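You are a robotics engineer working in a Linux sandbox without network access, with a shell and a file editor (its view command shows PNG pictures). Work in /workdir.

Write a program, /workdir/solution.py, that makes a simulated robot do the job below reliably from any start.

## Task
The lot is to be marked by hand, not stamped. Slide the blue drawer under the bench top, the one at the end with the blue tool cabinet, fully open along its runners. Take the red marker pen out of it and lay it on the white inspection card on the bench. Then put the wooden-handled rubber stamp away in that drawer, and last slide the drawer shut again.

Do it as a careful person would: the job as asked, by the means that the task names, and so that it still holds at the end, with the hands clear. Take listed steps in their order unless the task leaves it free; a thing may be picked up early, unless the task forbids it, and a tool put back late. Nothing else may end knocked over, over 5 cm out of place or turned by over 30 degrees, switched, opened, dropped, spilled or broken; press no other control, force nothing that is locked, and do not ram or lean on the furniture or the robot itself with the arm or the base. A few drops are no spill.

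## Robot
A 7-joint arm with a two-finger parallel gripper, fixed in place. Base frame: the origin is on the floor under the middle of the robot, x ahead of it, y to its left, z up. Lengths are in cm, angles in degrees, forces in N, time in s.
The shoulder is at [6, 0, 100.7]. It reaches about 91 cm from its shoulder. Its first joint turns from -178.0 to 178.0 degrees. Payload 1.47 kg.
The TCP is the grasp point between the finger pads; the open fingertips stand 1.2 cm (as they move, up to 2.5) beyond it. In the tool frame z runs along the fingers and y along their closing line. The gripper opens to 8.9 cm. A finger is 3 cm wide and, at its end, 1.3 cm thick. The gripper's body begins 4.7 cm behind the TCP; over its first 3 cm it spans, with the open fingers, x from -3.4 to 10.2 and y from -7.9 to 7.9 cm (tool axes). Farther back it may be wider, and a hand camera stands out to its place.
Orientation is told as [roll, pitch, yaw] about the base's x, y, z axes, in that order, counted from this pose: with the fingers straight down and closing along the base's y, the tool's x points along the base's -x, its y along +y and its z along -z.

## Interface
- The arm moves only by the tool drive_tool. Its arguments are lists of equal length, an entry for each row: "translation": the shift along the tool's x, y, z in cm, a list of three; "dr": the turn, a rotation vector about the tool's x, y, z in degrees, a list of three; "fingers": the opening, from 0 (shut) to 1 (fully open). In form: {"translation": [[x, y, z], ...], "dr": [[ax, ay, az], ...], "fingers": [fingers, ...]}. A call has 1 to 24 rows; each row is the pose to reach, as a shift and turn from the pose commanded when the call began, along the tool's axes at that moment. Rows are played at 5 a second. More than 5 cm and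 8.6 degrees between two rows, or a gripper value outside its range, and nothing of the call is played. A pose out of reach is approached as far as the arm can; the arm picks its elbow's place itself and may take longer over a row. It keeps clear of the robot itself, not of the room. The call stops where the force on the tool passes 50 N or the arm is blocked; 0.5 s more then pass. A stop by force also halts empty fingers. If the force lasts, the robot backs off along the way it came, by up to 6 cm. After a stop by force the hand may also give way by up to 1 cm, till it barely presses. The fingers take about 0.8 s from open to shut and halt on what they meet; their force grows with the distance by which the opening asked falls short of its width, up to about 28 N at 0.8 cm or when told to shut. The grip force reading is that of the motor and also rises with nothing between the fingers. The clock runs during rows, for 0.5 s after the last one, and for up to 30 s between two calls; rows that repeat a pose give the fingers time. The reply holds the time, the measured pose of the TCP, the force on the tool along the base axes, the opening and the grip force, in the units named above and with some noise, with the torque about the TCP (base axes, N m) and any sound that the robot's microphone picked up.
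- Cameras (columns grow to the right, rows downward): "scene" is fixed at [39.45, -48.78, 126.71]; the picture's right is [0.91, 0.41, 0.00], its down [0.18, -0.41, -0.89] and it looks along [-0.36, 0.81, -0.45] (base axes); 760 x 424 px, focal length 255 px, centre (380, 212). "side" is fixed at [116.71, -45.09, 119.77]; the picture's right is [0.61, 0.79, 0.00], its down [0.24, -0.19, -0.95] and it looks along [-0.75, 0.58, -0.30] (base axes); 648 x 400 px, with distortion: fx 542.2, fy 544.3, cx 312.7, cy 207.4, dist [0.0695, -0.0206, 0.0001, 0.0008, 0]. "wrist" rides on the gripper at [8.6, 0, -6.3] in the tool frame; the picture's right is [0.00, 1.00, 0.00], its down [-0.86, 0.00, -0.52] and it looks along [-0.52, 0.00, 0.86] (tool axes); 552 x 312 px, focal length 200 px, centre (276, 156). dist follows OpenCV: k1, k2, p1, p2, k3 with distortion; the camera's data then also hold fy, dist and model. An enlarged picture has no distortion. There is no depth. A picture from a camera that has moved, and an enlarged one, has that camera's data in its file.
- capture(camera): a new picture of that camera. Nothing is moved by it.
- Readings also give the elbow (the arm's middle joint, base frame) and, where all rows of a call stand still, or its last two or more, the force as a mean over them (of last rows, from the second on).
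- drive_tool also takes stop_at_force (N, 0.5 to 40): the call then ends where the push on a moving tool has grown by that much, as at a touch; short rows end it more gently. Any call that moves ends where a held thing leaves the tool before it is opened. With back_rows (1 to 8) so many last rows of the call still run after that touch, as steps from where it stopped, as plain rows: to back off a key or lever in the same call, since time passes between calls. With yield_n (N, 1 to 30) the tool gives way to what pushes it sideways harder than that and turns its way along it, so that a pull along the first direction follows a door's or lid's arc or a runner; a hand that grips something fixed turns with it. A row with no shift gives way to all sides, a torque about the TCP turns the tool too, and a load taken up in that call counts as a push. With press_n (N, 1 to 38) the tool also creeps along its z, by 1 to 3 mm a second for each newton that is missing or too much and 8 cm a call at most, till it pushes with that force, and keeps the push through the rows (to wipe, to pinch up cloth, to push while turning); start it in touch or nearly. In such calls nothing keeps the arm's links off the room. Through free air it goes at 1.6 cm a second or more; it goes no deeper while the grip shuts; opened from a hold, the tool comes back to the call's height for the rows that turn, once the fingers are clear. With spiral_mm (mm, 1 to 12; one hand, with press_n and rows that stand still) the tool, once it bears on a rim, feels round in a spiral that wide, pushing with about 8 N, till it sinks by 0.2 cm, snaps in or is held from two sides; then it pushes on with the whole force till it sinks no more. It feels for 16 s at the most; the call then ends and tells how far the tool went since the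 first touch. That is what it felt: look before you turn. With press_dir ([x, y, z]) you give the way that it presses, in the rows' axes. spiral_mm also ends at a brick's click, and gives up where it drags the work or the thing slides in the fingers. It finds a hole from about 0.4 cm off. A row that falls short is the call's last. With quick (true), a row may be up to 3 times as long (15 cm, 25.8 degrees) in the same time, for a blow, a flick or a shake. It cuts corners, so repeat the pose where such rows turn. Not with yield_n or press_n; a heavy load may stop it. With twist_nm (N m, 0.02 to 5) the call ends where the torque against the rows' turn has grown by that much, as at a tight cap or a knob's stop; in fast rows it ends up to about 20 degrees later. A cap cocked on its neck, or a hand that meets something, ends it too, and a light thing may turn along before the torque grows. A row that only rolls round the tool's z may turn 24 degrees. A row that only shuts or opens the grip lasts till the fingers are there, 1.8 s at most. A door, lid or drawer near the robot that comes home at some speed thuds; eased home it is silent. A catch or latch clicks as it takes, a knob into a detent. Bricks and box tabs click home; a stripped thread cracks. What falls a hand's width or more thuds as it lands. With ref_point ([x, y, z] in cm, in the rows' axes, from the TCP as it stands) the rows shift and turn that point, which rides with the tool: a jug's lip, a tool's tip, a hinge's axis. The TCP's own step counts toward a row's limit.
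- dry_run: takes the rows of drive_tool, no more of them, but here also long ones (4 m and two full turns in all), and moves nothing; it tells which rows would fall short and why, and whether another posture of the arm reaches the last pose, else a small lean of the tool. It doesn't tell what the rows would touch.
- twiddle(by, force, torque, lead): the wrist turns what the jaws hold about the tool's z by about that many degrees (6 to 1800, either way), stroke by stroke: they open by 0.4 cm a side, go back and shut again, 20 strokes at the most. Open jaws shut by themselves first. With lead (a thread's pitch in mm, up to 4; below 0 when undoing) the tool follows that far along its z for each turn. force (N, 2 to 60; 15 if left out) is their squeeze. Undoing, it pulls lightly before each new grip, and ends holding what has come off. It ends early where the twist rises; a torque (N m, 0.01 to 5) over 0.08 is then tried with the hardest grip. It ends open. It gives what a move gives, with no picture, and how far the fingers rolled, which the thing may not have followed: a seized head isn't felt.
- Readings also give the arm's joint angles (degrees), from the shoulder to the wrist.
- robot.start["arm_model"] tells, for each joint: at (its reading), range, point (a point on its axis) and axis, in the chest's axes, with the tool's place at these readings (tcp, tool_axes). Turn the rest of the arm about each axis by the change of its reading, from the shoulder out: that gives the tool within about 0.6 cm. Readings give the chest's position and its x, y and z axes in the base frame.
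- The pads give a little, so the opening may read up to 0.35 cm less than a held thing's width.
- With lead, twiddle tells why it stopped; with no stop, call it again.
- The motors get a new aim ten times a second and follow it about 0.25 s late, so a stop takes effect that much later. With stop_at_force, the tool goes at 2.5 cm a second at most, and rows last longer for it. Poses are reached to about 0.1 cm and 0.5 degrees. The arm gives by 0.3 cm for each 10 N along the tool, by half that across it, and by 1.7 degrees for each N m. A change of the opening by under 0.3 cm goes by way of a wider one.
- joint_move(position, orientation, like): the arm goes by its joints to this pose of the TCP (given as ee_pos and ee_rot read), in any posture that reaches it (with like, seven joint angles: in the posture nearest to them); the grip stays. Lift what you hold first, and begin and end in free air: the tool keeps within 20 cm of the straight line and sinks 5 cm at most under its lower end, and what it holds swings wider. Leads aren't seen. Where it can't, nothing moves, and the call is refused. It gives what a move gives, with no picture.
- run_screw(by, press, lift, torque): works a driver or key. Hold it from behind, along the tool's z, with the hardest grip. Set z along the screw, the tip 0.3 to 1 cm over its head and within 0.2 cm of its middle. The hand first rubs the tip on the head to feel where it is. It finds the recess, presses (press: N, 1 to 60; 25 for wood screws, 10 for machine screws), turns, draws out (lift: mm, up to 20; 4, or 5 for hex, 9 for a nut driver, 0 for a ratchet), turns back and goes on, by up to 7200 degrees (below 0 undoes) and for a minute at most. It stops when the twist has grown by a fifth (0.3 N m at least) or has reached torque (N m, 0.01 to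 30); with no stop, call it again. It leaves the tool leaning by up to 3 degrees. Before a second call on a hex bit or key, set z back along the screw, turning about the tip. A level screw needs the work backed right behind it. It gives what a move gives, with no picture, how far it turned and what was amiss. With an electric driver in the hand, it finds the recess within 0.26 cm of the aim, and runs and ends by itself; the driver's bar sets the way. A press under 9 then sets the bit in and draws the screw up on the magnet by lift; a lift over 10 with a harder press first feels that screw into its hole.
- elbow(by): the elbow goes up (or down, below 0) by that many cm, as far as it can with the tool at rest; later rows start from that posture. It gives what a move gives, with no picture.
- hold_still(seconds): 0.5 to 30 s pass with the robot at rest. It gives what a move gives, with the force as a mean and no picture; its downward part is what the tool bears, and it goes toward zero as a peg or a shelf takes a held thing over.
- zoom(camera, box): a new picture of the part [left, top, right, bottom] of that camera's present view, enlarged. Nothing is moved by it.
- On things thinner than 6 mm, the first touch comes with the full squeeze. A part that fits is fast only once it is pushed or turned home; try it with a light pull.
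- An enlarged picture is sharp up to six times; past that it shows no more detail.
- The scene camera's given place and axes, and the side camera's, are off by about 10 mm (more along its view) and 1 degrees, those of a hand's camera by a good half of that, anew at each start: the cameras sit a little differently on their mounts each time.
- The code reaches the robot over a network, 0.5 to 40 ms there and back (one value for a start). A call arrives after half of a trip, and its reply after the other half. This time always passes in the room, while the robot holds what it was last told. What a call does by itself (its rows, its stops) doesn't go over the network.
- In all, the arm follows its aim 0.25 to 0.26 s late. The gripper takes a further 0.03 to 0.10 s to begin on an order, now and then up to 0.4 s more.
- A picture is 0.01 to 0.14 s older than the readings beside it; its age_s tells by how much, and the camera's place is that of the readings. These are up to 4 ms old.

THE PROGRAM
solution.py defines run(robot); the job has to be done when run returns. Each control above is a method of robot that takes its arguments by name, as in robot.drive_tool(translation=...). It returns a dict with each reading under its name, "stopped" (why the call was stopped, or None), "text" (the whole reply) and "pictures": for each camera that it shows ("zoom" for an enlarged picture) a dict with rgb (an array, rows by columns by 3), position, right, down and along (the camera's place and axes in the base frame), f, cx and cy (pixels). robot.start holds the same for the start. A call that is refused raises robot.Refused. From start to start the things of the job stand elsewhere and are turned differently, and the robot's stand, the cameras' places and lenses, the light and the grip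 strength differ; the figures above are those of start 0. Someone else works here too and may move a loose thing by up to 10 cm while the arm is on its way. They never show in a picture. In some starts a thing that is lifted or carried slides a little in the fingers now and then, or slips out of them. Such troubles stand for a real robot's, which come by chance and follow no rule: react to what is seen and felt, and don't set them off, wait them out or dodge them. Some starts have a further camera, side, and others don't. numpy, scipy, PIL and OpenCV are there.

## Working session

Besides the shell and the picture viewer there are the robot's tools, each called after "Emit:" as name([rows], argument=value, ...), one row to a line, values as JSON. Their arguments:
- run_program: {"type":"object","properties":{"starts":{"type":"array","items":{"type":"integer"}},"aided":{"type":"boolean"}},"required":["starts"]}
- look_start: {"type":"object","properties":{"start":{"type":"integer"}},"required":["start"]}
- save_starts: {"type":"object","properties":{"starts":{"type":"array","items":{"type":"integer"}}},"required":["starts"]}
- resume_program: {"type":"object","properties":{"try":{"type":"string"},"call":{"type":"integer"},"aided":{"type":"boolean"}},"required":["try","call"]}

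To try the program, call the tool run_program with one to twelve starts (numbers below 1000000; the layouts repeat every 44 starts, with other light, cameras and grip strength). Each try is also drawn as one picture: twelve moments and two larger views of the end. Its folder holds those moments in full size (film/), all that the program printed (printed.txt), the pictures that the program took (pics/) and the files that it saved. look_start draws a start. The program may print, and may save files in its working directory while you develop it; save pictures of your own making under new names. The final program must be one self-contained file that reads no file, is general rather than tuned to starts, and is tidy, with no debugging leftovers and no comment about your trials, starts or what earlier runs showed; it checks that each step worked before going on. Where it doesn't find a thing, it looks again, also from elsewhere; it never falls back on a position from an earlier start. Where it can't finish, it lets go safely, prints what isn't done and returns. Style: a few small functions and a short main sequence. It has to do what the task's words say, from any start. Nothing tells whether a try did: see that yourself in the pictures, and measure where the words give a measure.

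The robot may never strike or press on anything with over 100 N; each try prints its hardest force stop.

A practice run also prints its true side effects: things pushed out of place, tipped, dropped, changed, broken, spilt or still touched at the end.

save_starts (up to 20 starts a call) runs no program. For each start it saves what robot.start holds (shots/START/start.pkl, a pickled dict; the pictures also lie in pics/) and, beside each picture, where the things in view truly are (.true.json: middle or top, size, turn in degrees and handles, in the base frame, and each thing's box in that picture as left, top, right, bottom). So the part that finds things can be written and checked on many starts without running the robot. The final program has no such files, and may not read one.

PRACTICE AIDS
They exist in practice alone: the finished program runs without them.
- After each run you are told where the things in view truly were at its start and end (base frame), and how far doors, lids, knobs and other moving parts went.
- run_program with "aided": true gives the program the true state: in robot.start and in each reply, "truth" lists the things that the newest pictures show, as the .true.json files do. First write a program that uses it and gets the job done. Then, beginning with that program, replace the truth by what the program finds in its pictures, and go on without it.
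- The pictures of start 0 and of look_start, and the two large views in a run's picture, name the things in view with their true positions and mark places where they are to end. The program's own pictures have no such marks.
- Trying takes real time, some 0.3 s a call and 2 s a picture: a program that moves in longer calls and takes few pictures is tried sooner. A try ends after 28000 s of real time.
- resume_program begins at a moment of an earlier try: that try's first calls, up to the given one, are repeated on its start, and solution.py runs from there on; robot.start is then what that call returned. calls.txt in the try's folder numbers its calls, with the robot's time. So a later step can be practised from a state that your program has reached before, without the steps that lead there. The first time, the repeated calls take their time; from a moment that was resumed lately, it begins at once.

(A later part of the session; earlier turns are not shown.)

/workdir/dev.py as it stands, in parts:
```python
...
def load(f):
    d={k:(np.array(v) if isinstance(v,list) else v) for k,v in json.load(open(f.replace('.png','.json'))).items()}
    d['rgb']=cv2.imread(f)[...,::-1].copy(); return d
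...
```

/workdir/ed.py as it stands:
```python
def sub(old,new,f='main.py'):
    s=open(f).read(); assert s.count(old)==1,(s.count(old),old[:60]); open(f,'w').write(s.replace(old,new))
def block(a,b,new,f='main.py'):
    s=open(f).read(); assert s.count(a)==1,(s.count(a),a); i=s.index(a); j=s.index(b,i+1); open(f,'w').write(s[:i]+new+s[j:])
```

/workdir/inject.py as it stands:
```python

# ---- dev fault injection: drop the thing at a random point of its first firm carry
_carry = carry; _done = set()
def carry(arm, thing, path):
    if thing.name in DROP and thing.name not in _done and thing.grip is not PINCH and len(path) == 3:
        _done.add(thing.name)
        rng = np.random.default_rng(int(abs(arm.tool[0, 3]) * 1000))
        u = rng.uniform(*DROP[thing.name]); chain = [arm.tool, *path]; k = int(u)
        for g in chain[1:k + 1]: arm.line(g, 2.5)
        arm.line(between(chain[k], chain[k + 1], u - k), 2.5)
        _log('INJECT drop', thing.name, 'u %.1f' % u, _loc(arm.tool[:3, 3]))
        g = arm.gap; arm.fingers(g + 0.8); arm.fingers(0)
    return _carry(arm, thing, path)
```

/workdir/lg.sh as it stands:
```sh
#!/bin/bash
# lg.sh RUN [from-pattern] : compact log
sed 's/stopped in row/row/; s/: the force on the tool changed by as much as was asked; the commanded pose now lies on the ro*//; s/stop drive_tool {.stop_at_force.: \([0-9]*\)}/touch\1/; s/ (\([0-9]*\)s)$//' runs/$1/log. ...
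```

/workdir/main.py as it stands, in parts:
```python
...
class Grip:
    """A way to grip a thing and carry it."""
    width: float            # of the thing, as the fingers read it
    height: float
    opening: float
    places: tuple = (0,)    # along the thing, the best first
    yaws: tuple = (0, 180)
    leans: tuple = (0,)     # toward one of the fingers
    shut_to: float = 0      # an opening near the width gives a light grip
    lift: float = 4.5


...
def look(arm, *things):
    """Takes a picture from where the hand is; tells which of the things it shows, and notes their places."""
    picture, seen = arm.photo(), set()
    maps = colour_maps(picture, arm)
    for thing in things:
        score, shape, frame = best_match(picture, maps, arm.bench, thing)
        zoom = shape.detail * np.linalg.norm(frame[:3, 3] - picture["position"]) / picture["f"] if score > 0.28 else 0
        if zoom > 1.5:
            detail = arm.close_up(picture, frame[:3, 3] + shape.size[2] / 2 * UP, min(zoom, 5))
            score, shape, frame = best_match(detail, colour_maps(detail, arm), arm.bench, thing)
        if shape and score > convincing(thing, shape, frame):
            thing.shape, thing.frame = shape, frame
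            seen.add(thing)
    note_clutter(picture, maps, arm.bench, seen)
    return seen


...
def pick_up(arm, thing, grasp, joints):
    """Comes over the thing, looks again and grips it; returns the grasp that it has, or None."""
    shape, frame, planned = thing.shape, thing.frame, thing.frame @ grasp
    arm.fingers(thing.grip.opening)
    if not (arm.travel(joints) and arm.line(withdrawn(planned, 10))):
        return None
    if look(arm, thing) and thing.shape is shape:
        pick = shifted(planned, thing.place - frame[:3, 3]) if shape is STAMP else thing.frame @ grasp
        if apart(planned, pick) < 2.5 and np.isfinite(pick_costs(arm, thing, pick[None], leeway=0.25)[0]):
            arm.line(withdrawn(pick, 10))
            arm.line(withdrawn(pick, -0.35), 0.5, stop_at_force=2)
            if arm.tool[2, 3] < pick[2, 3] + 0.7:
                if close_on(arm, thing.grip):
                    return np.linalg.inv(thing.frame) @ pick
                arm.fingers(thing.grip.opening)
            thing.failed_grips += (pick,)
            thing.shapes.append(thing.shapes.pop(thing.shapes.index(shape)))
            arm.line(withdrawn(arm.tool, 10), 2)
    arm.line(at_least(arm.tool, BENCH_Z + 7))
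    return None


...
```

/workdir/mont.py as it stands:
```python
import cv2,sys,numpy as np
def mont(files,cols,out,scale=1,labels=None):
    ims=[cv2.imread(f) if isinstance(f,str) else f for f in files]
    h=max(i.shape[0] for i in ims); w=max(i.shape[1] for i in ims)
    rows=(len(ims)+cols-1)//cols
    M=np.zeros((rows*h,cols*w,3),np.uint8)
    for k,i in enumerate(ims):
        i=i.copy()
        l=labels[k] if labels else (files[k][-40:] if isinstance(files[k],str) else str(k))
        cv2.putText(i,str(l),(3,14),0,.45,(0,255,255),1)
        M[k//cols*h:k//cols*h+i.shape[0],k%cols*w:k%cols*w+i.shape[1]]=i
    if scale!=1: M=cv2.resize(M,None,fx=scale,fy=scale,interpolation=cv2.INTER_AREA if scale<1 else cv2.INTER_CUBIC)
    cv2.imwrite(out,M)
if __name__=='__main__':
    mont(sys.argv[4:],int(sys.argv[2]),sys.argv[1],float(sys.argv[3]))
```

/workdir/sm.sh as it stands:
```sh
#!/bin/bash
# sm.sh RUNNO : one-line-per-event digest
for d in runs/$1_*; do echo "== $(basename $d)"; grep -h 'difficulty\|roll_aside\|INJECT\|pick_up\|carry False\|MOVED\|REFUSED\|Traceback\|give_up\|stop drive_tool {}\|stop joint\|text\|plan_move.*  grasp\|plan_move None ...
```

```bash
cd /workdir && ./sm.sh 026; ./lg.sh 026_start1 'INJECT drop stamp' | head -120
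```

```text
== 026_start1
61 firm 0.69|61 marker @ 4.2 tilt 12 -> [-17. 8.1 top]|80 pick True gap 1.99|85 INJECT drop marker u 1.6 [-15.7 -9.7 92.2]|85 text heard: thud|88 carry False gap 0.00 at [-15.7 -9.7 92.2]|92 firm 9.13|92 pinch 7.36|106 MOVED marker pen [-0.1 -0.5 0. ] 81|113 roll_aside True|113 firm 9.13|113 pinch 4.41|126 MOVED marker pen [ 0. -1. -0.5] 177|133 roll_aside True|133 firm 9.13|133 pinch 5.33|146 MOVED marker pen [-0.1 -1.8 0. ] 54|156 roll_aside True|156 firm 4.07|156 pinch 1.67|156 marker @0. tilt 30 -> [ -1.4 -16.3 drawer]|177 pick True gap 1.66|189 marker @2. tilt 0 -> [-17. 8.1 top]|204 pick True gap 1.79|224 stamp @-0.3 tilt 25 -> [-13.9 -16.2 drawer]|240 pick True gap 3.07|245 INJECT drop stamp u 1.7 [-15.9 7.1 96.8]|247 carry False gap 0.01 at [-15.9 7.1 96.7]|274 stamp @ 2.3 tilt 10 -> [-13.9 -16.2 drawer]|287 pick False gap 4.99|293 stamp @ 2.3 tilt 10 -> [-13.9 -16.2 drawer]|305 pick False gap 4.99|310 stamp @ 2.3 tilt 10 -> [-13.9 -16.2 drawer]|322 pick False gap 4.99|328 stamp @ 2.3 tilt 10 -> [-13.9 -16.2 drawer]|339 pick False gap 4.99|344 stamp @ 2.3 tilt 10 -> [-13.9 -16.2 drawer]|355 pick False gap 4.99|361 stamp @ 2.3 tilt 10 -> [-13.9 -16.2 drawer]|372 pick False gap 4.99|378 stamp @ 2.3 tilt 10 -> [-13.9 -16.2 drawer]|389 pick False gap 4.99|394 stamp @ 2.3 tilt 10 -> [-13.9 -16.2 drawer]|406 pick False gap 4.99|412 stamp @ 2.3 tilt 10 -> [-13.9 -16.2 drawer]|423 pick False gap 4.99|429 stamp @ 2.3 tilt 10 -> [-13.9 -16.2 drawer]|440 pick False gap 4.99|447 stamp @ 2.3 tilt 10 -> [-13.9 -16.2 drawer]|458 pick False gap 4.99|464 stamp @ 2.3 tilt 10 -> [-13.9 -16.2 drawer]|475 pick False gap 4.99|481 stamp @ 2.3 tilt 10 -> [-13.9 -16.2 drawer]|492 pick False gap 4.99|498 stamp @ 2.3 tilt 10 -> [-13.9 -16.2 drawer]|508 pick False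 gap 4.99|514 stamp @ 2.3 tilt 10 -> [-13.9 -16.2 drawer]|524 pick False gap 4.99|530 give_up 
== 026_start12
53 firm 1.02|53 marker @1.8 tilt 12 -> [-9.7 14. top]|69 pick True gap 1.99|72 INJECT drop marker u 0.6 [ -0.5 -25.6 84.6]|72 text heard: thud|74 carry False gap 0.00 at [ -0.4 -25.7 84.6]|78 firm 1.66|78 marker @4.2 tilt 12 -> [-9.7 14. top]|94 pick True gap 1.83|113 stamp @-0.2 tilt 25 -> [-13.9 -18.7 drawer]|132 pick True gap 3.12|138 INJECT drop stamp u 2.7 [ -9.8 -12.9 96.5]|138 text heard: thud|140 carry False gap 0.00 at [ -9.8 -12.9 96.5]|144 firm 9.11|168 text heard: thud
== 026_start17
54 firm 1.30|54 marker @-4.2 tilt 12 -> [18.5 14.3 top]|70 MOVED marker pen [ 0. -0.3 0. ] 1|72 pick True gap 1.68|76 INJECT drop marker u 1.3 [ -3.8 -18.7 92.3]|76 text heard: thud|78 carry False gap 0.00 at [ -3.7 -18.7 92.2]|82 firm 0.13|82 marker @ 2.4 tilt 25 -> [18.5 14.3 top]|99 pick True gap 1.97|120 stamp @-0.4 tilt 48 -> [-11.4 -21.2 drawer]|138 pick True gap 3.06|142 INJECT drop stamp u 2.2 [-8.9 -1.9 96.4]|142 text heard: thud|145 carry False gap 0.01 at [-8.8 -1.8 96.2]|158 firm 0.00|158 stamp @0. tilt 0 -> [ -1.4 -21.2 drawer]|174 pick True gap 3.14|211 text heard: thud
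== 026_start22
57 firm 1.26|57 marker @-4.4 tilt 25 -> [10.8 17.1 top]|74 pick True gap 1.68|79 INJECT drop marker u 1.2 [ -0.5 -20.6 92.3]|79 text heard: thud|81 carry False gap 0.00 at [ -0.4 -20.6 92.3]|91 firm 0.13|91 marker @-2.6 tilt 38 -> [10.8 17.1 top]|112 pick True gap 1.67|132 stamp @0. tilt 0 -> [ -3.9 -16.2 drawer]|151 pick True gap 3.06|156 INJECT drop stamp u 2.0 [-14.2 3.3 97. ]|159 carry False gap 0.02 at [-14.2 3.2 96.8]|163 stamp @0. tilt 0 -> [ -1.4 -16.3 drawer]|182 pick True gap 3.08|219 text heard: thud
== 026_start30
60 firm 1.26|60 marker @-2.4 tilt 25 -> [ 6. 18.2 top]|78 pick True gap 1.67|81 INJECT drop marker u 0.9 [-11. -25.5 91.2]|81 text heard: thud|84 carry False gap 0.02 at [-11. -25.5 91.2]|87 firm 0.19|87 marker @-0.4 tilt 25 -> [ 6. 18.2 top]|100 MOVED marker pen [-0. 0.3 0.1] 24|101 pick True gap 1.68|126 stamp @0. tilt 0 -> [ -8.9 -23.8 drawer]|143 pick True gap 3.04|149 INJECT drop stamp u 2.8 [ -3.4 -15.9 96.9]|149 text heard: thud|151 carry False gap 0.01 at [ -3.4 -15.9 96.9]|155 firm 3.65|155 stamp @2.3 tilt 0 -> [ -1.4 -18.7 drawer]|171 MOVED rubber stamp [-0.2 -0.2 0. ] 93|172 pick True gap 3.06
== 026_start35
51 firm 1.12|51 marker @-2.4 tilt 25 -> [ 5.5 8.4 top]|69 pick True gap 1.68|72 INJECT drop marker u 0.9 [ -6.3 -25.8 90.8]|72 text heard: thud|74 carry False gap 0.00 at [ -6.3 -25.8 90.8]|78 firm 1.11|78 marker @ 2.4 tilt 25 -> [ 5.5 8.4 top]|97 pick True gap 1.98|122 stamp @ 0.7 tilt 48 -> [ 1.1 -16.2 drawer]|140 pick True gap 3.14|144 INJECT drop stamp u 1.6 [-2.4 12.2 96.3]|146 carry False gap 0.00 at [-2.4 12.3 96.3]|150 stamp @-0.3 tilt 25 -> [ 1.1 -16.2 drawer]|167 pick True gap 3.12
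== 026_start4
52 firm 1.14|52 marker @-2. tilt 0 -> [-24. 11. top]|69 pick True gap 1.68|74 INJECT drop marker u 1.4 [-14.9 -13.7 92. ]|74 text heard: thud|76 carry False gap 0.00 at [-14.9 -13.7 92. ]|80 firm 1.03|80 marker @-3.3 tilt 48 -> [14.2 15.1 top]|100 pick True gap 1.66|126 stamp @-0.2 tilt 12 -> [ 1.1 -16.2 drawer]|145 pick True gap 3.14|147 LEFT|152 INJECT drop stamp u 2.4 [-7.3 -5.4 96.7]|155 carry False gap 0.01 at [-7.3 -5.3 96.7]|162 stamp @-0.1 tilt 12 -> [ 1.1 -16.2 drawer]|179 pick True gap 3.09
== 026_start7
51 firm 2.72|51 pinch 0.75|51 marker @ 3.6 tilt 20 -> [ -8.9 -23.8 drawer]|73 pick True gap 1.81|86 firm 0.13|86 marker @-2.6 tilt 38 -> [ 9.3 13.4 top]|104 pick True gap 1.67|109 INJECT drop marker u 1.5 [ 0.3 -10.2 92.4]|109 text heard: thud|112 carry False gap 0.00 at [ 0.3 -10.2 92.5]|113 text out of reach, approached as far as the arm can: row 4 (row 4: the arm is stretched; short by 0.9 cm a|122 firm 1.38|122 marker @3.6 tilt 25 -> [-12. 11. top]|135 pick False gap 3.01|140 firm 1.55|140 marker @3.6 tilt 25 -> [-6. 11. top]|153 pick False gap 3.01|158 firm 1.54|158 marker @3.6 tilt 25 -> [-6. 11. top]|171 pick False gap 3.01|176 marker @3.6 tilt 25 -> [-6. 11. top]|188 pick False gap 3.01|192 firm 1.52|192 marker @3.6 tilt 25 -> [-6. 11. top]|204 pick False gap 3.01|209 firm 1.53|209 marker @3.6 tilt 25 -> [-6. 11. top]|221 pick False gap 3.01|226 firm 1.52|226 marker @3.6 tilt 25 -> [-6. 11. top]|239 pick False gap 3.01|243 firm 1.53|243 marker @3.6 tilt 25 -> [-6. 11. top]|255 pick False gap 3.01|260 firm 1.56|260 marker @3.6 tilt 25 -> [-6. 11. top]|273 pick False gap 3.01|278 marker @3.6 tilt 25 -> [-6. 11. top]|291 pick False gap 3.01|295 firm 1.55|295 marker @3.6 tilt 25 -> [-6. 11. top]|308 pick False gap 3.01|313 firm 1.57|313 marker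 @3.6 tilt 25 -> [-6. 11. top]|326 pick False gap 3.01|331 firm 1.54|331 marker @3.6 tilt 25 -> [-6. 11. top]|344 pick False gap 3.01|348 firm 1.43|348 marker @3.6 tilt 25 -> [-6. 11. top]|361 pick False gap 3.01|365 give_up 
  245 INJECT drop stamp u 1.7 [-15.9   7.1  96.8]
  246   shut gap 0.01 [-0.6, -1.0, 0.6] z 96.70
  247 carry False gap 0.01 at [-15.9   7.1  96.7]
  251   see#30 stamp f200 0.43  [-12.4   5.1  85. ] yaw -44 err [-0.74  0.37] 89 tilt 92
  251   see#31 stamp f613 0.56 FALLEN [-11.7   4.8  85. ] yaw -43 err [-0.03  0.1 ] 90 tilt 92
  255   see#32 stamp f200 0.22  [-14.   14.4  85. ] yaw 100 err [-2.36  9.65] 53 tilt 92
  258   see#33 stamp f200 0.00   
  261   see#34 stamp f200 0.00   
  265   see#35 stamp f200 0.00   
  269   see#36 stamp f200 0.51  [-10.6   3.4  85. ] yaw 120 err [ 1.02 -1.31] 73 tilt 92
  269   see#37 stamp f759 0.59 FALLEN [-11.7   4.6  85. ] yaw -46 err [-0.03 -0.12] 87 tilt 92
  274   see#38 stamp f200 0.62 FALLEN [-11.6   4.6  85. ] yaw -45 err [ 0.04 -0.16] 88 tilt 92
  274   see#39 stamp f861 0.72 FALLEN [-11.5   4.8  85. ] yaw -43 err [0.12 0.09] -90 tilt 92
  274 plan_move stamp  grasp [ 2.3 -0.2  2.9] tilt 10 -> [-13.9 -16.2  69.4] carry z 90
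  285   see#40 stamp f200 0.46  [-9.6  1.7 85. ] yaw 121 err [ 2.02 -3.  ] 74 tilt 92
  285   see#41 stamp f429 0.45  [-9.5  1.7 85. ] yaw -57 err [ 2.13 -2.99] 76 tilt 92
  287 pick_up False gap 4.99
  287   see#42 stamp f200 0.45  [-9.6  1.7 85. ] yaw -59 err [ 2.04 -3.01] 74 tilt 92
  287   see#43 stamp f429 0.46  [-9.6  1.7 85. ] yaw 121 err [ 2.07 -2.99] 74 tilt 92
  293   see#44 stamp f200 0.49  [-11.    2.7  85. ] yaw 111 err [ 0.61 -1.97] 64 tilt 92
  293   see#45 stamp f646 0.58 FALLEN [-11.6   4.7  85. ] yaw -44 err [0.03 0.02] 89 tilt 92
  293 plan_move stamp  grasp [ 2.3 -0.2  2.9] tilt 10 -> [-13.9 -16.2  69.4] carry z 90
  303   see#46 stamp f200 0.46  [-9.6  1.8 85. ] yaw 121 err [ 2.   -2.96] 74 tilt 92
  303   see#47 stamp f431 0.44  [-9.7  1.6 85. ] yaw 119 err [ 1.92 -3.13] 72 tilt 92
  305 pick_up False gap 4.99
  305   see#48 stamp f200 0.46  [-9.7  1.7 85. ] yaw -58 err [ 1.97 -3.  ] 75 tilt 92
  305   see#49 stamp f431 0.46  [-9.1  2.  85. ] yaw 119 err [ 2.57 -2.69] 72 tilt 92
  310   see#50 stamp f200 0.47  [-11.    2.8  85. ] yaw -69 err [ 0.61 -1.94] 64 tilt 92
  310   see#51 stamp f645 0.58 FALLEN [-11.7   4.8  85. ] yaw -45 err [-0.05  0.05] 88 tilt 92
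  310 plan_move stamp  grasp [ 2.3 -0.2  2.9] tilt 10 -> [-13.9 -16.2  69.4] carry z 90
  320   see#52 stamp f200 0.46  [-9.6  1.7 85. ] yaw -60 err [ 1.99 -3.04] 73 tilt 92
  320   see#53 stamp f430 0.45  [-9.6  1.7 85. ] yaw 122 err [ 2.05 -3.06] 75 tilt 92
  322 pick_up False gap 4.99
  322   see#54 stamp f200 0.46  [-9.7  1.7 85. ] yaw 120 err [ 1.96 -3.03] 73 tilt 92
  322   see#55 stamp f430 0.44  [-9.6  1.7 85. ] yaw -60 err [ 1.99 -3.06] 72 tilt 92
  328   see#56 stamp f200 0.48  [-11.    2.8  85. ] yaw -69 err [ 0.59 -1.95] 64 tilt 92
  328   see#57 stamp f645 0.58 FALLEN [-11.7   4.8  85. ] yaw -45 err [-0.05  0.04] 88 tilt 92
  328 plan_move stamp  grasp [ 2.3 -0.2  2.9] tilt 10 -> [-13.9 -16.2  69.4] carry z 90
  337   see#58 stamp f200 0.46  [-9.7  1.7 85. ] yaw 122 err [ 1.96 -3.  ] 74 tilt 92
  337   see#59 stamp f431 0.45  [-9.4  2.  85. ] yaw 128 err [ 2.27 -2.72] 80 tilt 92
  339 pick_up False gap 4.99
  339   see#60 stamp f200 0.46  [-9.7  1.7 85. ] yaw 120 err [ 1.89 -2.98] 73 tilt 92
  339   see#61 stamp f431 0.45  [-9.4  2.  85. ] yaw 127 err [ 2.26 -2.71] 80 tilt 92
  344   see#62 stamp f200 0.50  [-10.7   3.1  85. ] yaw -44 err [ 0.89 -1.64] 89 tilt 92
  344   see#63 stamp f646 0.58 FALLEN [-11.6   4.7  85. ] yaw -45 err [-0.02  0.03] 88 tilt 92
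  344 plan_move stamp  grasp [ 2.3 -0.2  2.9] tilt 10 -> [-13.9 -16.2  69.4] carry z 90
  353   see#64 stamp f200 0.46  [-9.7  1.6 85. ] yaw -59 err [ 1.96 -3.1 ] 73 tilt 92
  353   see#65 stamp f430 0.45  [-9.3  2.  85. ] yaw -53 err [ 2.3  -2.74] 80 tilt 92
  355 pick_up False gap 4.99
  355   see#66 stamp f200 0.47  [-9.6  1.7 85. ] yaw -59 err [ 2.03 -3.03] 74 tilt 92
  355   see#67 stamp f431 0.45  [-9.3  2.  85. ] yaw 128 err [ 2.32 -2.71] 81 tilt 92
  361   see#68 stamp f200 0.49  [-10.8   3.1  85. ] yaw 109 err [ 0.85 -1.57] 62 tilt 92
  361   see#69 stamp f646 0.59 FALLEN [-11.6   4.8  85. ] yaw -44 err [0.01 0.05] 89 tilt 92
  361 plan_move stamp  grasp [ 2.3 -0.2  2.9] tilt 10 -> [-13.9 -16.2  69.4] carry z 90
  370   see#70 stamp f200 0.47  [-9.7  1.7 85. ] yaw 120 err [ 1.95 -3.04] 73 tilt 92
  370   see#71 stamp f428 0.45  [-9.4  2.  85. ] yaw 127 err [ 2.28 -2.72] 80 tilt 92
  372 pick_up False gap 4.99
  372   see#72 stamp f200 0.47  [-9.7  1.7 85. ] yaw 120 err [ 1.96 -3.03] 73 tilt 92
  372   see#73 stamp f428 0.45  [-9.7  1.7 85. ] yaw 120 err [ 1.98 -3.05] 73 tilt 92
  378   see#74 stamp f200 0.50  [-10.7   3.1  85. ] yaw 108 err [ 0.92 -1.57] 61 tilt 92
  378   see#75 stamp f646 0.57 FALLEN [-11.6   4.8  85. ] yaw -45 err [0.   0.06] 88 tilt 92
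  378 plan_move stamp  grasp [ 2.3 -0.2  2.9] tilt 10 -> [-13.9 -16.2  69.4] carry z 90
  387   see#76 stamp f200 0.46  [-9.6  1.7 85. ] yaw -58 err [ 2.04 -2.99] 75 tilt 92
  387   see#77 stamp f428 0.46  [-9.4  2.  85. ] yaw 127 err [ 2.27 -2.71] 80 tilt 92
  389 pick_up False gap 4.99
  389   see#78 stamp f200 0.46  [-9.7  1.8 85. ] yaw 121 err [ 1.97 -2.96] 74 tilt 92
  389   see#79 stamp f428 0.45  [-9.4  2.  85. ] yaw -53 err [ 2.28 -2.69] 79 tilt 92
  394   see#80 stamp f200 0.48  [-10.8   3.2  85. ] yaw 108 err [ 0.84 -1.55] 60 tilt 92
  394   see#81 stamp f647 0.57 FALLEN [-11.6   4.6  85. ] yaw -47 err [-0.02 -0.1 ] 86 tilt 92
  394 plan_move stamp  grasp [ 2.3 -0.2  2.9] tilt 10 -> [-13.9 -16.2  69.4] carry z 90
  404   see#82 stamp f200 0.46  [-9.4  1.9 85. ] yaw -56 err [ 2.28 -2.85] 77 tilt 92
  404   see#83 stamp f431 0.46  [-9.4  1.8 85. ] yaw -55 err [ 2.21 -2.93] 78 tilt 92
  406 pick_up False gap 4.99
  406   see#84 stamp f200 0.45  [-9.9  1.6 85. ] yaw 119 err [ 1.76 -3.15] 72 tilt 92
  406   see#85 stamp f430 0.45  [-9.5  1.9 85. ] yaw -56 err [ 2.16 -2.86] 77 tilt 92
  412   see#86 stamp f200 0.47  [-10.7   3.   85. ] yaw 135 err [ 0.94 -1.7 ] 87 tilt 92
  412   see#87 stamp f648 0.58 FALLEN [-11.6   4.7  85. ] yaw -45 err [0.05 0.02] 88 tilt 92
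  412 plan_move stamp  grasp [ 2.3 -0.2  2.9] tilt 10 -> [-13.9 -16.2  69.4] carry z 90
  421   see#88 stamp f200 0.46  [-9.7  1.7 85. ] yaw -60 err [ 1.97 -3.02] 73 tilt 92
  421   see#89 stamp f429 0.45  [-9.7  1.6 85. ] yaw -62 err [ 1.92 -3.11] 71 tilt 92
  423 pick_up False gap 4.99
  423   see#90 stamp f200 0.45  [-9.6  1.7 85. ] yaw 122 err [ 1.99 -3.01] 74 tilt 92
  423   see#91 stamp f429 0.45  [-9.3  2.  85. ] yaw -54 err [ 2.3  -2.75] 78 tilt 92
  429   see#92 stamp f200 0.49  [-10.7   3.1  85. ] yaw -45 err [ 0.95 -1.64] 88 tilt 92
  429   see#93 stamp f646 0.57 FALLEN [-11.5   4.7  85. ] yaw -44 err [0.09 0.01] 89 tilt 92
  429 plan_move stamp  grasp [ 2.3 -0.2  2.9] tilt 10 -> [-13.9 -16.2  69.4] carry z 90
  438   see#94 stamp f200 0.47  [-9.6  1.7 85. ] yaw 122 err [ 2.05 -2.98] 74 tilt 92
  438   see#95 stamp f432 0.45  [-9.5  1.7 85. ] yaw -59 err [ 2.1  -3.01] 74 tilt 92
  440 pick_up False gap 4.99
  440   see#96 stamp f200 0.46  [-9.6  1.7 85. ] yaw 122 err [ 2.03 -2.97] 75 tilt 92
  440   see#97 stamp f432 0.44 FALLEN [-11.7   4.8  85. ] yaw -45 err [-0.12  0.09] 88 tilt 92
  447   see#98 stamp f200 0.48  [-10.7   3.2  85. ] yaw -71 err [ 0.89 -1.56] 62 tilt 92
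  447   see#99 stamp f646 0.57 FALLEN [-11.7   4.8  85. ] yaw -45 err [-0.05  0.05] 88 tilt 92
  447 plan_move stamp  grasp [ 2.3 -0.2  2.9] tilt 10 -> [-13.9 -16.2  69.4] carry z 90
  456   see#100 stamp f200 0.45  [-9.8  1.6 85. ] yaw -61 err [ 1.85 -3.08] 72 tilt 92
  456   see#101 stamp f428 0.46  [-9.4  2.  85. ] yaw -54 err [ 2.2  -2.72] 79 tilt 92
  458 pick_up False gap 4.99
  458   see#102 stamp f200 0.45  [-9.8  1.7 85. ] yaw 120 err [ 1.86 -3.02] 73 tilt 92
  458   see#103 stamp f429 0.45  [-9.5  1.9 85. ] yaw -55 err [ 2.18 -2.77] 78 tilt 92
  464   see#104 stamp f200 0.49  [-10.8   3.1  85. ] yaw -71 err [ 0.88 -1.58] 62 tilt 92
  464   see#105 stamp f646 0.57 FALLEN [-11.7   4.7  85. ] yaw -45 err [-0.04  0.02] 88 tilt 92
  464 plan_move stamp  grasp [ 2.3 -0.2  2.9] tilt 10 -> [-13.9 -16.2  69.4] carry z 90
  473   see#106 stamp f200 0.46  [-9.7  1.7 85. ] yaw -60 err [ 1.92 -3.05] 73 tilt 92
  473   see#107 stamp f429 0.45  [-9.4  1.9 85. ] yaw 126 err [ 2.24 -2.78] 79 tilt 92
  475 pick_up False gap 4.99
  475   see#108 stamp f200 0.46  [-9.7  1.7 85. ] yaw -61 err [ 1.9  -3.04] 72 tilt 92
  475   see#109 stamp f430 0.44  [-9.7  1.6 85. ] yaw 118 err [ 1.9  -3.11] 71 tilt 92
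  481   see#110 stamp f200 0.49  [-10.9   2.9  85. ] yaw -35 err [ 0.69 -1.8 ] -82 tilt 92
  481   see#111 stamp f646 0.57 FALLEN [-11.7   4.8  85. ] yaw -45 err [-0.05  0.05] 88 tilt 92
  481 plan_move stamp  grasp [ 2.3 -0.2  2.9] tilt 10 -> [-13.9 -16.2  69.4] carry z 90
  490   see#112 stamp f200 0.47  [-9.7  1.7 85. ] yaw 120 err [ 1.95 -3.04] 73 tilt 92
  490   see#113 stamp f428 0.46  [-9.3  2.  85. ] yaw 127 err [ 2.29 -2.72] 80 tilt 92
  492 pick_up False gap 4.99
  492   see#114 stamp f200 0.47  [-9.7  1.7 85. ] yaw 120 err [ 1.95 -3.04] 73 tilt 92
  492   see#115 stamp f429 0.45  [-9.1  2.  85. ] yaw 120 err [ 2.54 -2.71] 73 tilt 92
  498   see#116 stamp f200 0.49  [-10.8   2.9  85. ] yaw -33 err [ 0.82 -1.85] -80 tilt 92
  498   see#117 stamp f646 0.57 FALLEN [-11.6   4.8  85. ] yaw -45 err [-0.02  0.06] 88 tilt 92
  498 plan_move stamp  grasp [ 2.3 -0.2  2.9] tilt 10 -> [-13.9 -16.2  69.4] carry z 90
  506   see#118 stamp f200 0.47  [-9.6  1.7 85. ] yaw 121 err [ 2.   -3.02] 74 tilt 92
  506   see#119 stamp f429 0.46  [-9.3  1.9 85. ] yaw 126 err [ 2.35 -2.85] 79 tilt 92
```

```bash
cd /workdir && ./lg.sh 026_start7 'INJECT drop marker' | head -60
```

```text
  109 INJECT drop marker u 1.5 [  0.3 -10.2  92.4]
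  109   text heard: thud
  110   shut gap 0.0 [-0.7, 0.1, 0.3] z 92.47
  112 carry False gap 0.00 at [  0.3 -10.2  92.5]
  113   text out of reach, approached as far as the arm can: row 4 (row 4: the arm is stretched; short by 0.9 cm and 0.0 degrees)
  115   see#10 marker f200 0.37  [ 5.4 -6.7 69.4] yaw 119 err [-0.07 -0.19] 1 tilt 37
  115   see#11 marker f354 0.35  [ 8.5 -1.6 69.4] yaw 179 err [3.   4.87] 61 tilt 37
  122   see#12 marker f200 0.81  [ 5.3 -6.5 69.4] yaw 119 err [-0.18 -0.06] 1 tilt 37
  122   see#13 marker f489 1.01  [ 5.3 -6.4 69.4] yaw 119 err [-0.19  0.09] 1 tilt 37
  122 difficulty firm 1.38
  122 plan_move marker  grasp [3.6 0.  2.9] tilt 25 -> [-12.  11.  85.] carry z 90
  134   see#14 marker f200 0.00   
  135 pick_up False gap 3.01
  135   see#15 marker f200 0.00   
  140   see#16 marker f200 0.63  [ 5.3 -6.6 69.4] yaw 117 err [-0.17 -0.14] -1 tilt 37
  140   see#17 marker f424 0.94  [ 5.3 -6.5 69.4] yaw 118 err [-0.16 -0.05] 0 tilt 37
  140 difficulty firm 1.55
  140 plan_move marker  grasp [3.6 0.  2.9] tilt 25 -> [-6. 11. 85.] carry z 90
  152   see#18 marker f200 0.00   
  153 pick_up False gap 3.01
  153   see#19 marker f200 0.00   
  158   see#20 marker f200 0.64  [ 5.4 -6.5 69.4] yaw 118 err [-0.12 -0.06] 0 tilt 37
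  158   see#21 marker f424 0.95  [ 5.4 -6.5 69.4] yaw 118 err [-0.15 -0.06] 0 tilt 37
  158 difficulty firm 1.54
  158 plan_move marker  grasp [3.6 0.  2.9] tilt 25 -> [-6. 11. 85.] carry z 90
  169   see#22 marker f200 0.00   
  171 pick_up False gap 3.01
  171   see#23 marker f200 0.00   
  176   see#24 marker f200 0.66  [ 5.4 -6.6 69.4] yaw 118 err [-0.14 -0.14] -0 tilt 37
  176   see#25 marker f424 0.94  [ 5.3 -6.5 69.4] yaw 118 err [-0.18 -0.07] 0 tilt 37
  176 plan_move marker  grasp [3.6 0.  2.9] tilt 25 -> [-6. 11. 85.] carry z 90
  186   see#26 marker f200 0.00   
  188 pick_up False gap 3.01
  188   see#27 marker f200 0.00   
  192   see#28 marker f200 0.67  [ 5.4 -6.5 69.4] yaw 119 err [-0.07 -0.07] 1 tilt 37
  192   see#29 marker f424 0.95  [ 5.3 -6.5 69.4] yaw 118 err [-0.17 -0.03] 0 tilt 37
  192 difficulty firm 1.52
  192 plan_move marker  grasp [3.6 0.  2.9] tilt 25 -> [-6. 11. 85.] carry z 90
  203   see#30 marker f200 0.00   
  204 pick_up False gap 3.01
  204   see#31 marker f200 0.00   
  209   see#32 marker f200 0.65  [ 5.3 -6.5 69.4] yaw 117 err [-0.21 -0.08] -1 tilt 37
  209   see#33 marker f424 0.95  [ 5.3 -6.5 69.4] yaw 118 err [-0.19 -0.06] 0 tilt 37
  209 difficulty firm 1.53
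  209 plan_move marker  grasp [3.6 0.  2.9] tilt 25 -> [-6. 11. 85.] carry z 90
  220   see#34 marker f200 0.00   
  221 pick_up False gap 3.01
  221   see#35 marker f200 0.00   
  226   see#36 marker f200 0.66  [ 5.4 -6.6 69.4] yaw 118 err [-0.08 -0.11] 0 tilt 37
  226   see#37 marker f424 0.94  [ 5.3 -6.5 69.4] yaw 118 err [-0.18 -0.03] 0 tilt 37
  226 difficulty firm 1.52
  226 plan_move marker  grasp [3.6 0.  2.9] tilt 25 -> [-6. 11. 85.] carry z 90
  237   see#38 marker f200 0.00   
  239 pick_up False gap 3.01
  239   see#39 marker f200 0.00   
  243   see#40 marker f200 0.65  [ 5.4 -6.5 69.4] yaw 118 err [-0.13 -0.07] 0 tilt 37
  243   see#41 marker f424 0.95  [ 5.3 -6.5 69.4] yaw 118 err [-0.19 -0.03] 0 tilt 37
  243 difficulty firm 1.53
  243 plan_move marker  grasp [3.6 0.  2.9] tilt 25 -> [-6. 11. 85.] carry z 90
  254   see#42 marker f200 0.00   
```

```bash
cd /workdir && cat lk.py | head -30; python3 lk.py 026_start7:13,14 026_start1:39,41
```

```text
# python3 lk.py RUN:i RUN:j ...  -> v/a.png (picture | maps), re-evaluated with main.py
import sys,pickle,types,time
exec(open('main.py').read())
from mont import mont
np.set_printoptions(precision=2,suppress=True,linewidth=170)
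TH={'card':lambda:Thing('card',[CARD],(BENCH_Z,)),'marker':lambda:Thing('marker',[MARKER]),'stamp':lambda:Thing('stamp',list(STAMP_SHAPES))}
_c={}
def get(run,i):
    if run not in _c: _c[run]=pickle.load(open(f'runs/{run}/looks.pkl','rb'))
    return _c[run][i]
def setup(L):
    b=Bench(L['bench'][:3,3],L['bench'][:3,1]); b.out=L['out']; b.wood=L['wood']; b.clutter=dict(L['clutter'])
    return types.SimpleNamespace(tool=L['tool'],gap=L['gap'],load=L['load'],bench=b)
if __name__=='__main__':
    ims=[];lab=[]
    for a in sys.argv[1:]:
        run,ii=a.split(':')
        for i in ii.split(','):
            L=get(run,int(i)); arm=setup(L); p=L['picture']; m=colour_maps(p,arm); s,sh,f=best_match(p,m,arm.bench,TH[L['name']]())
            ch={'card':('paper','clutter','red'),'marker':('white','clutter','red'),'stamp':('purple','stamp','clutter')}[L['name']]
            v=np.uint8(255*np.nan_to_num(np.dstack([m[c]*(.35 if c=='clutter' else .8) for c in ch]),nan=.3)); im=p['rgb'][...,::-1].copy()
            if f is not None:
                for c,w,P in sh.marks:
                    for u in project(p,apply(f,P)): cv2.circle(v,tuple(np.int32(u.round())),1,(0,0,255) if w<0 else (255,255,255),-1)
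            e=(f[:3,3]-L['truth']['centre'])[:2] if f is not None and L['truth'] else ''
            ims+=[im,v]; lab+=[f'{run} #{i} {L["name"]}',f'{s:.2f} {e} {sh.size}']
    mont(ims,4,'v/a.png',.8,lab)Traceback (most recent call last):
  File "/workdir/lk.py", line 26, in <module>
    ims+=[im,v]; lab+=[f'{run} #{i} {L["name"]}',f'{s:.2f} {e} {sh.size}']
                                                                ^^^^^^^
AttributeError: 'NoneType' object has no attribute 'size'
```

View /workdir/v/a.png

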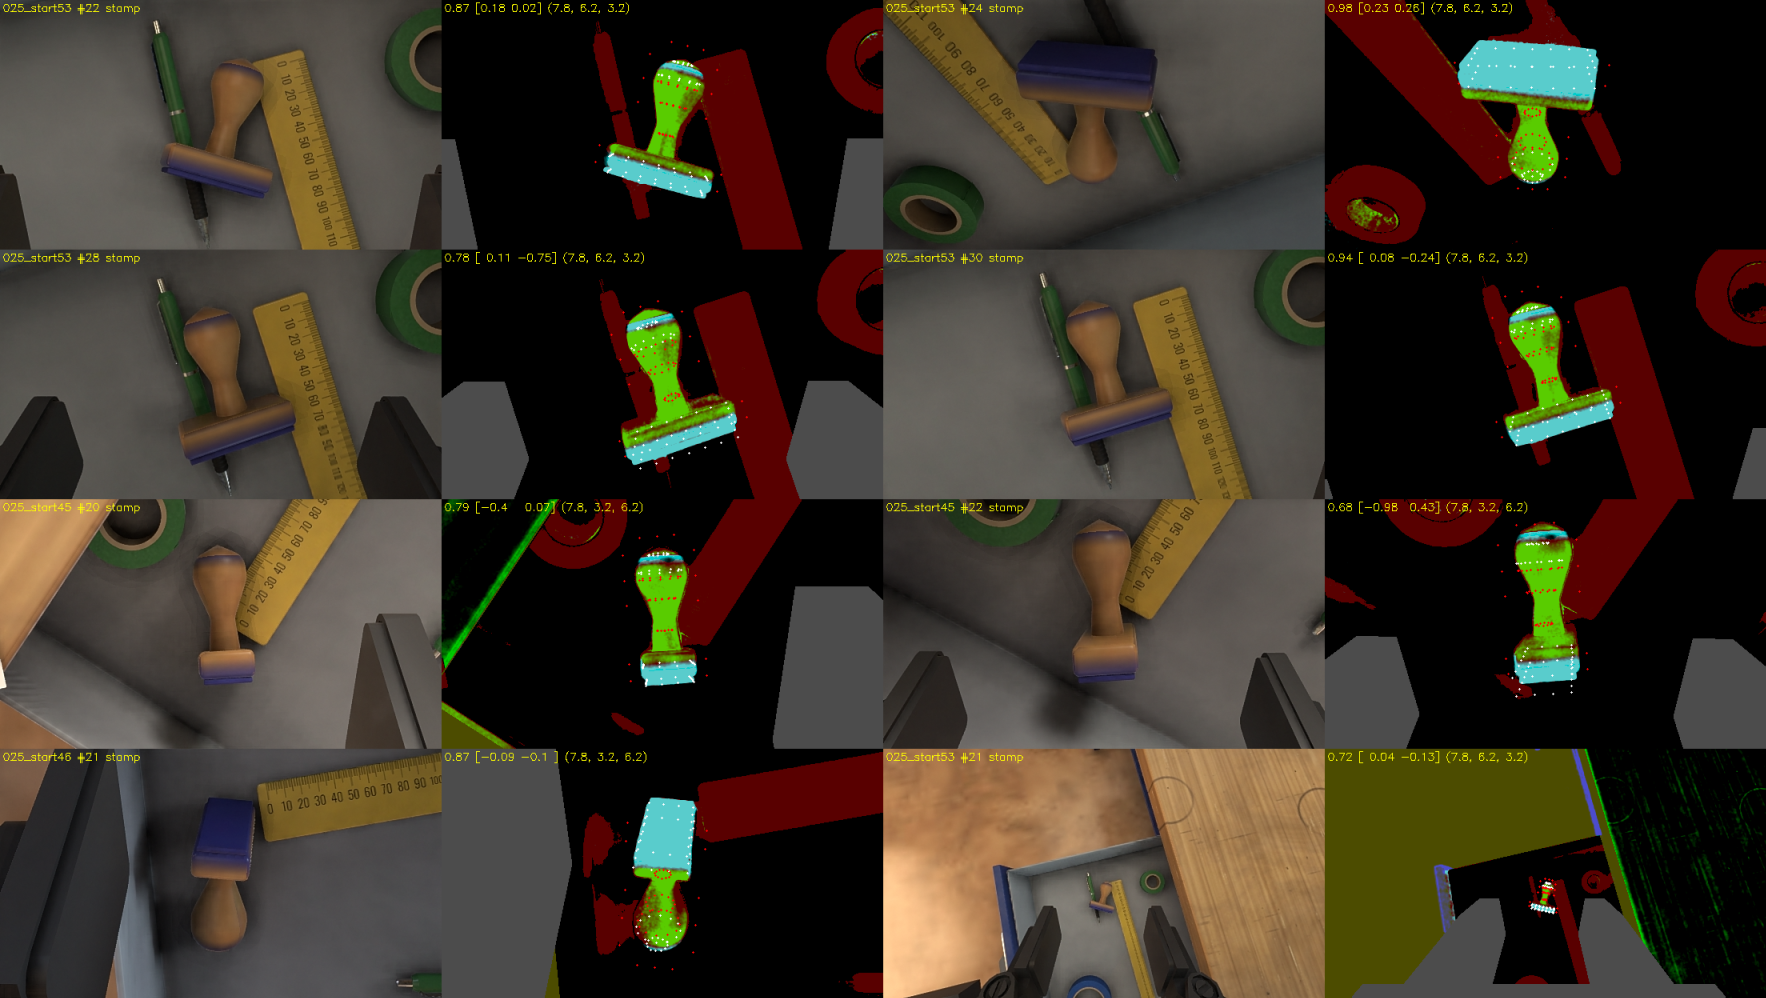

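```bash
cd /workdir && sed -i 's/{sh.size}/{sh and sh.size}/' lk.py && python3 lk.py 026_start7:13,14 026_start1:39,41
```

```text
(no output)
```

View /workdir/v/a.png

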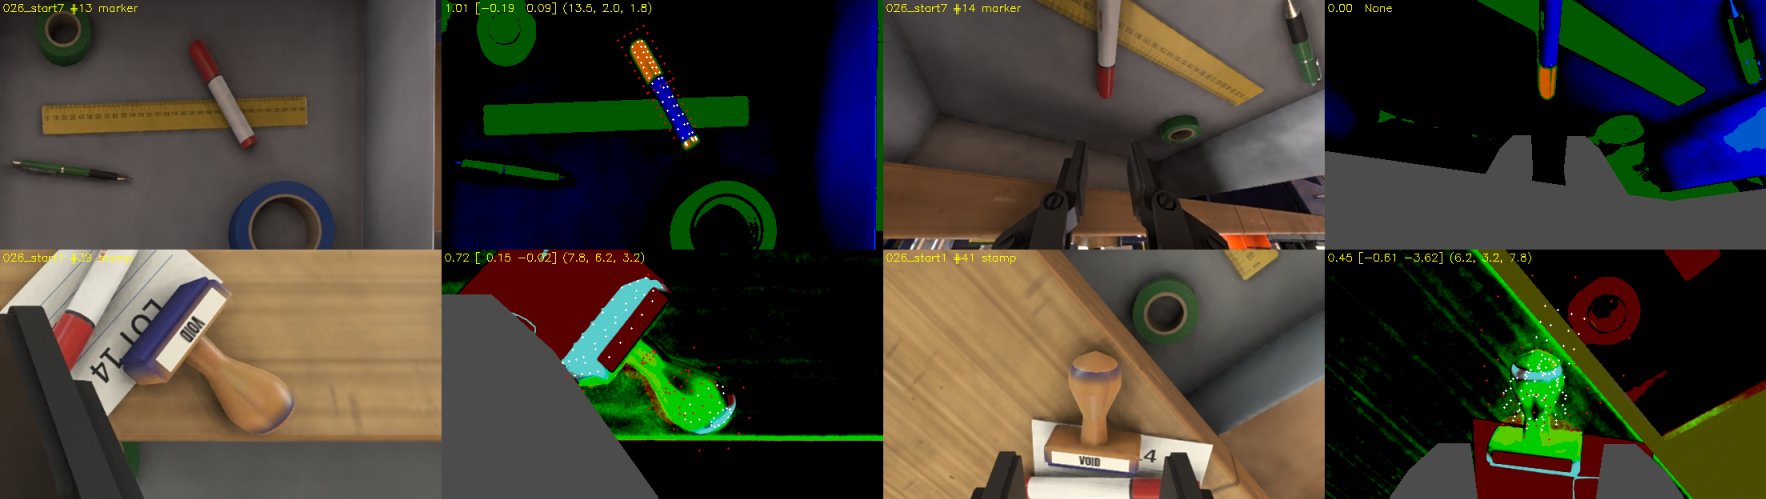

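```bash
cd /workdir && cp main.py main_v4.py && python3 - <<'E'
from ed import *
sub('''            thing.shape, thing.frame = shape, frame
            seen.add(thing)
''','''            thing.shape, thing.frame = shape, frame
            thing.shapes.sort(key=lambda other: other is not shape)
            seen.add(thing)
''')
sub('''    if look(arm, thing) and thing.shape is shape:
        pick = shifted''','''    if not look(arm, thing) or thing.shape is not shape:
        thing.failed_grips += (planned,)
    else:
        pick = shifted''')
sub('''            thing.shapes.append(thing.shapes.pop(thing.shapes.index(shape)))
''','''            thing.shapes.sort(key=lambda other: other is shape)
''')
E
python3 - <<'E'
import pickle,glob,numpy as np,collections
rows=collections.defaultdict(list)
for f in sorted(glob.glob('/workdir/runs/*/things.pkl')):
    T,F=pickle.load(open(f,'rb'))
    if F is None: continue
    for n,t in T.items():
        c=t.get('centre') or t.get('top')
        if c is None: continue
        l=(np.array(c)-F[:3,3])@F[:3,:3]
        rows[n].append((*l,*t['size']) if 'size' in t and len(t['size'])==3 else (*l,0,0,0))
np.set_printoptions(precision=1,suppress=True,linewidth=200)
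for n,r in rows.items():
    r=np.array(r); print('%-28s'%n,len(r),'x',r[:,0].min().round(1),r[:,0].max().round(1),'y',r[:,1].min().round(1),r[:,1].max().round(1),'z',r[:,2].mean().round(1),'size',r[:,3:].mean(0))
E
```

```text
right bench drawer           8 x -0.2 0.1 y -18.2 20.1 z 72.6 size [0. 0. 0.]
inspection card              8 x -17.2 18.3 y 8.0 18.1 z 85.1 size [12.7  7.6  0.2]
rubber stamp                 8 x -23.7 -1.6 y 4.7 26.4 z 76.4 size [6.2 3.2 7.8]
parts scale tare button      4 x -61.7 -61.5 y 35.6 35.7 z 86.9 size [0. 0. 0.]
bench drawer right           8 x -0.1 0.1 y -11.7 -11.3 z 69.4 size [0. 0. 0.]
marker pen                   8 x -17.6 17.9 y -6.5 18.3 z 84.1 size [13.5  2.   1.8]
pen                          8 x -12.6 -2.3 y -20.6 24.3 z 69.9 size [14.2  1.2  1. ]
masking tape                 8 x 11.8 12.1 y -22.6 15.8 z 70.6 size [11.2 11.2  2.5]
ruler                        8 x -0.6 0.1 y -8.5 29.6 z 69.5 size [31.2  3.4  0.3]
insulating tape              8 x -13.4 -13.0 y 0.3 38.5 z 70.3 size [6.2 6.2 1.9]
brass bush                   7 x -13.0 -1.4 y 51.1 52.5 z 86.6 size [4.  4.  3.2]
steel parts dish             4 x -27.1 -25.0 y 54.2 73.4 z 87.1 size [15.  14.6  4.2]
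microfibre cloth             6 x 16.8 17.2 y 42.5 43.0 z 85.3 size [0. 0. 0.]
sponge                       2 x 10.8 11.0 y 61.8 62.0 z 86.6 size [0. 0. 0.]
washer                       1 x -8.6 -8.6 y 60.5 60.5 z 85.1 size [2.4 2.4 0.3]
parts scale                  1 x -67.1 -67.1 y 44.3 44.3 z 85.9 size [17.  22.   1.8]
ten millimetre gauge block   1 x -58.2 -58.2 y 62.3 62.3 z 85.4 size [3.5 1.  0.9]
twenty millimetre gauge block 1 x -63.0 -63.0 y 62.3 62.3 z 85.4 size [3.5 2.  0.9]
spray degreaser trigger      1 x -48.5 -48.5 y 74.0 74.0 z 107.5 size [0. 0. 0.]
bolt                         1 x -27.3 -27.3 y 73.2 73.2 z 87.3 size [5.8 2.  1.7]
spray degreaser              1 x -45.1 -45.1 y 75.3 75.3 z 98.5 size [11.1  5.8 27. ]
nut                          1 x -26.3 -26.3 y 75.6 75.6 z 87.3 size [1.9 1.6 0.8]
```

```bash
cd /workdir && sed -i 's/    lift: float = 4.5/    lift: float = 3.8/' main.py && (cat main.py harness.py inject.py; echo "DROP={'marker':(0.4,1.8),'stamp':(1.0,2.2)}") > solution.py && python3 -c "import ast;ast.parse(open('solution.py').read())"
```

```text
(no output)
```

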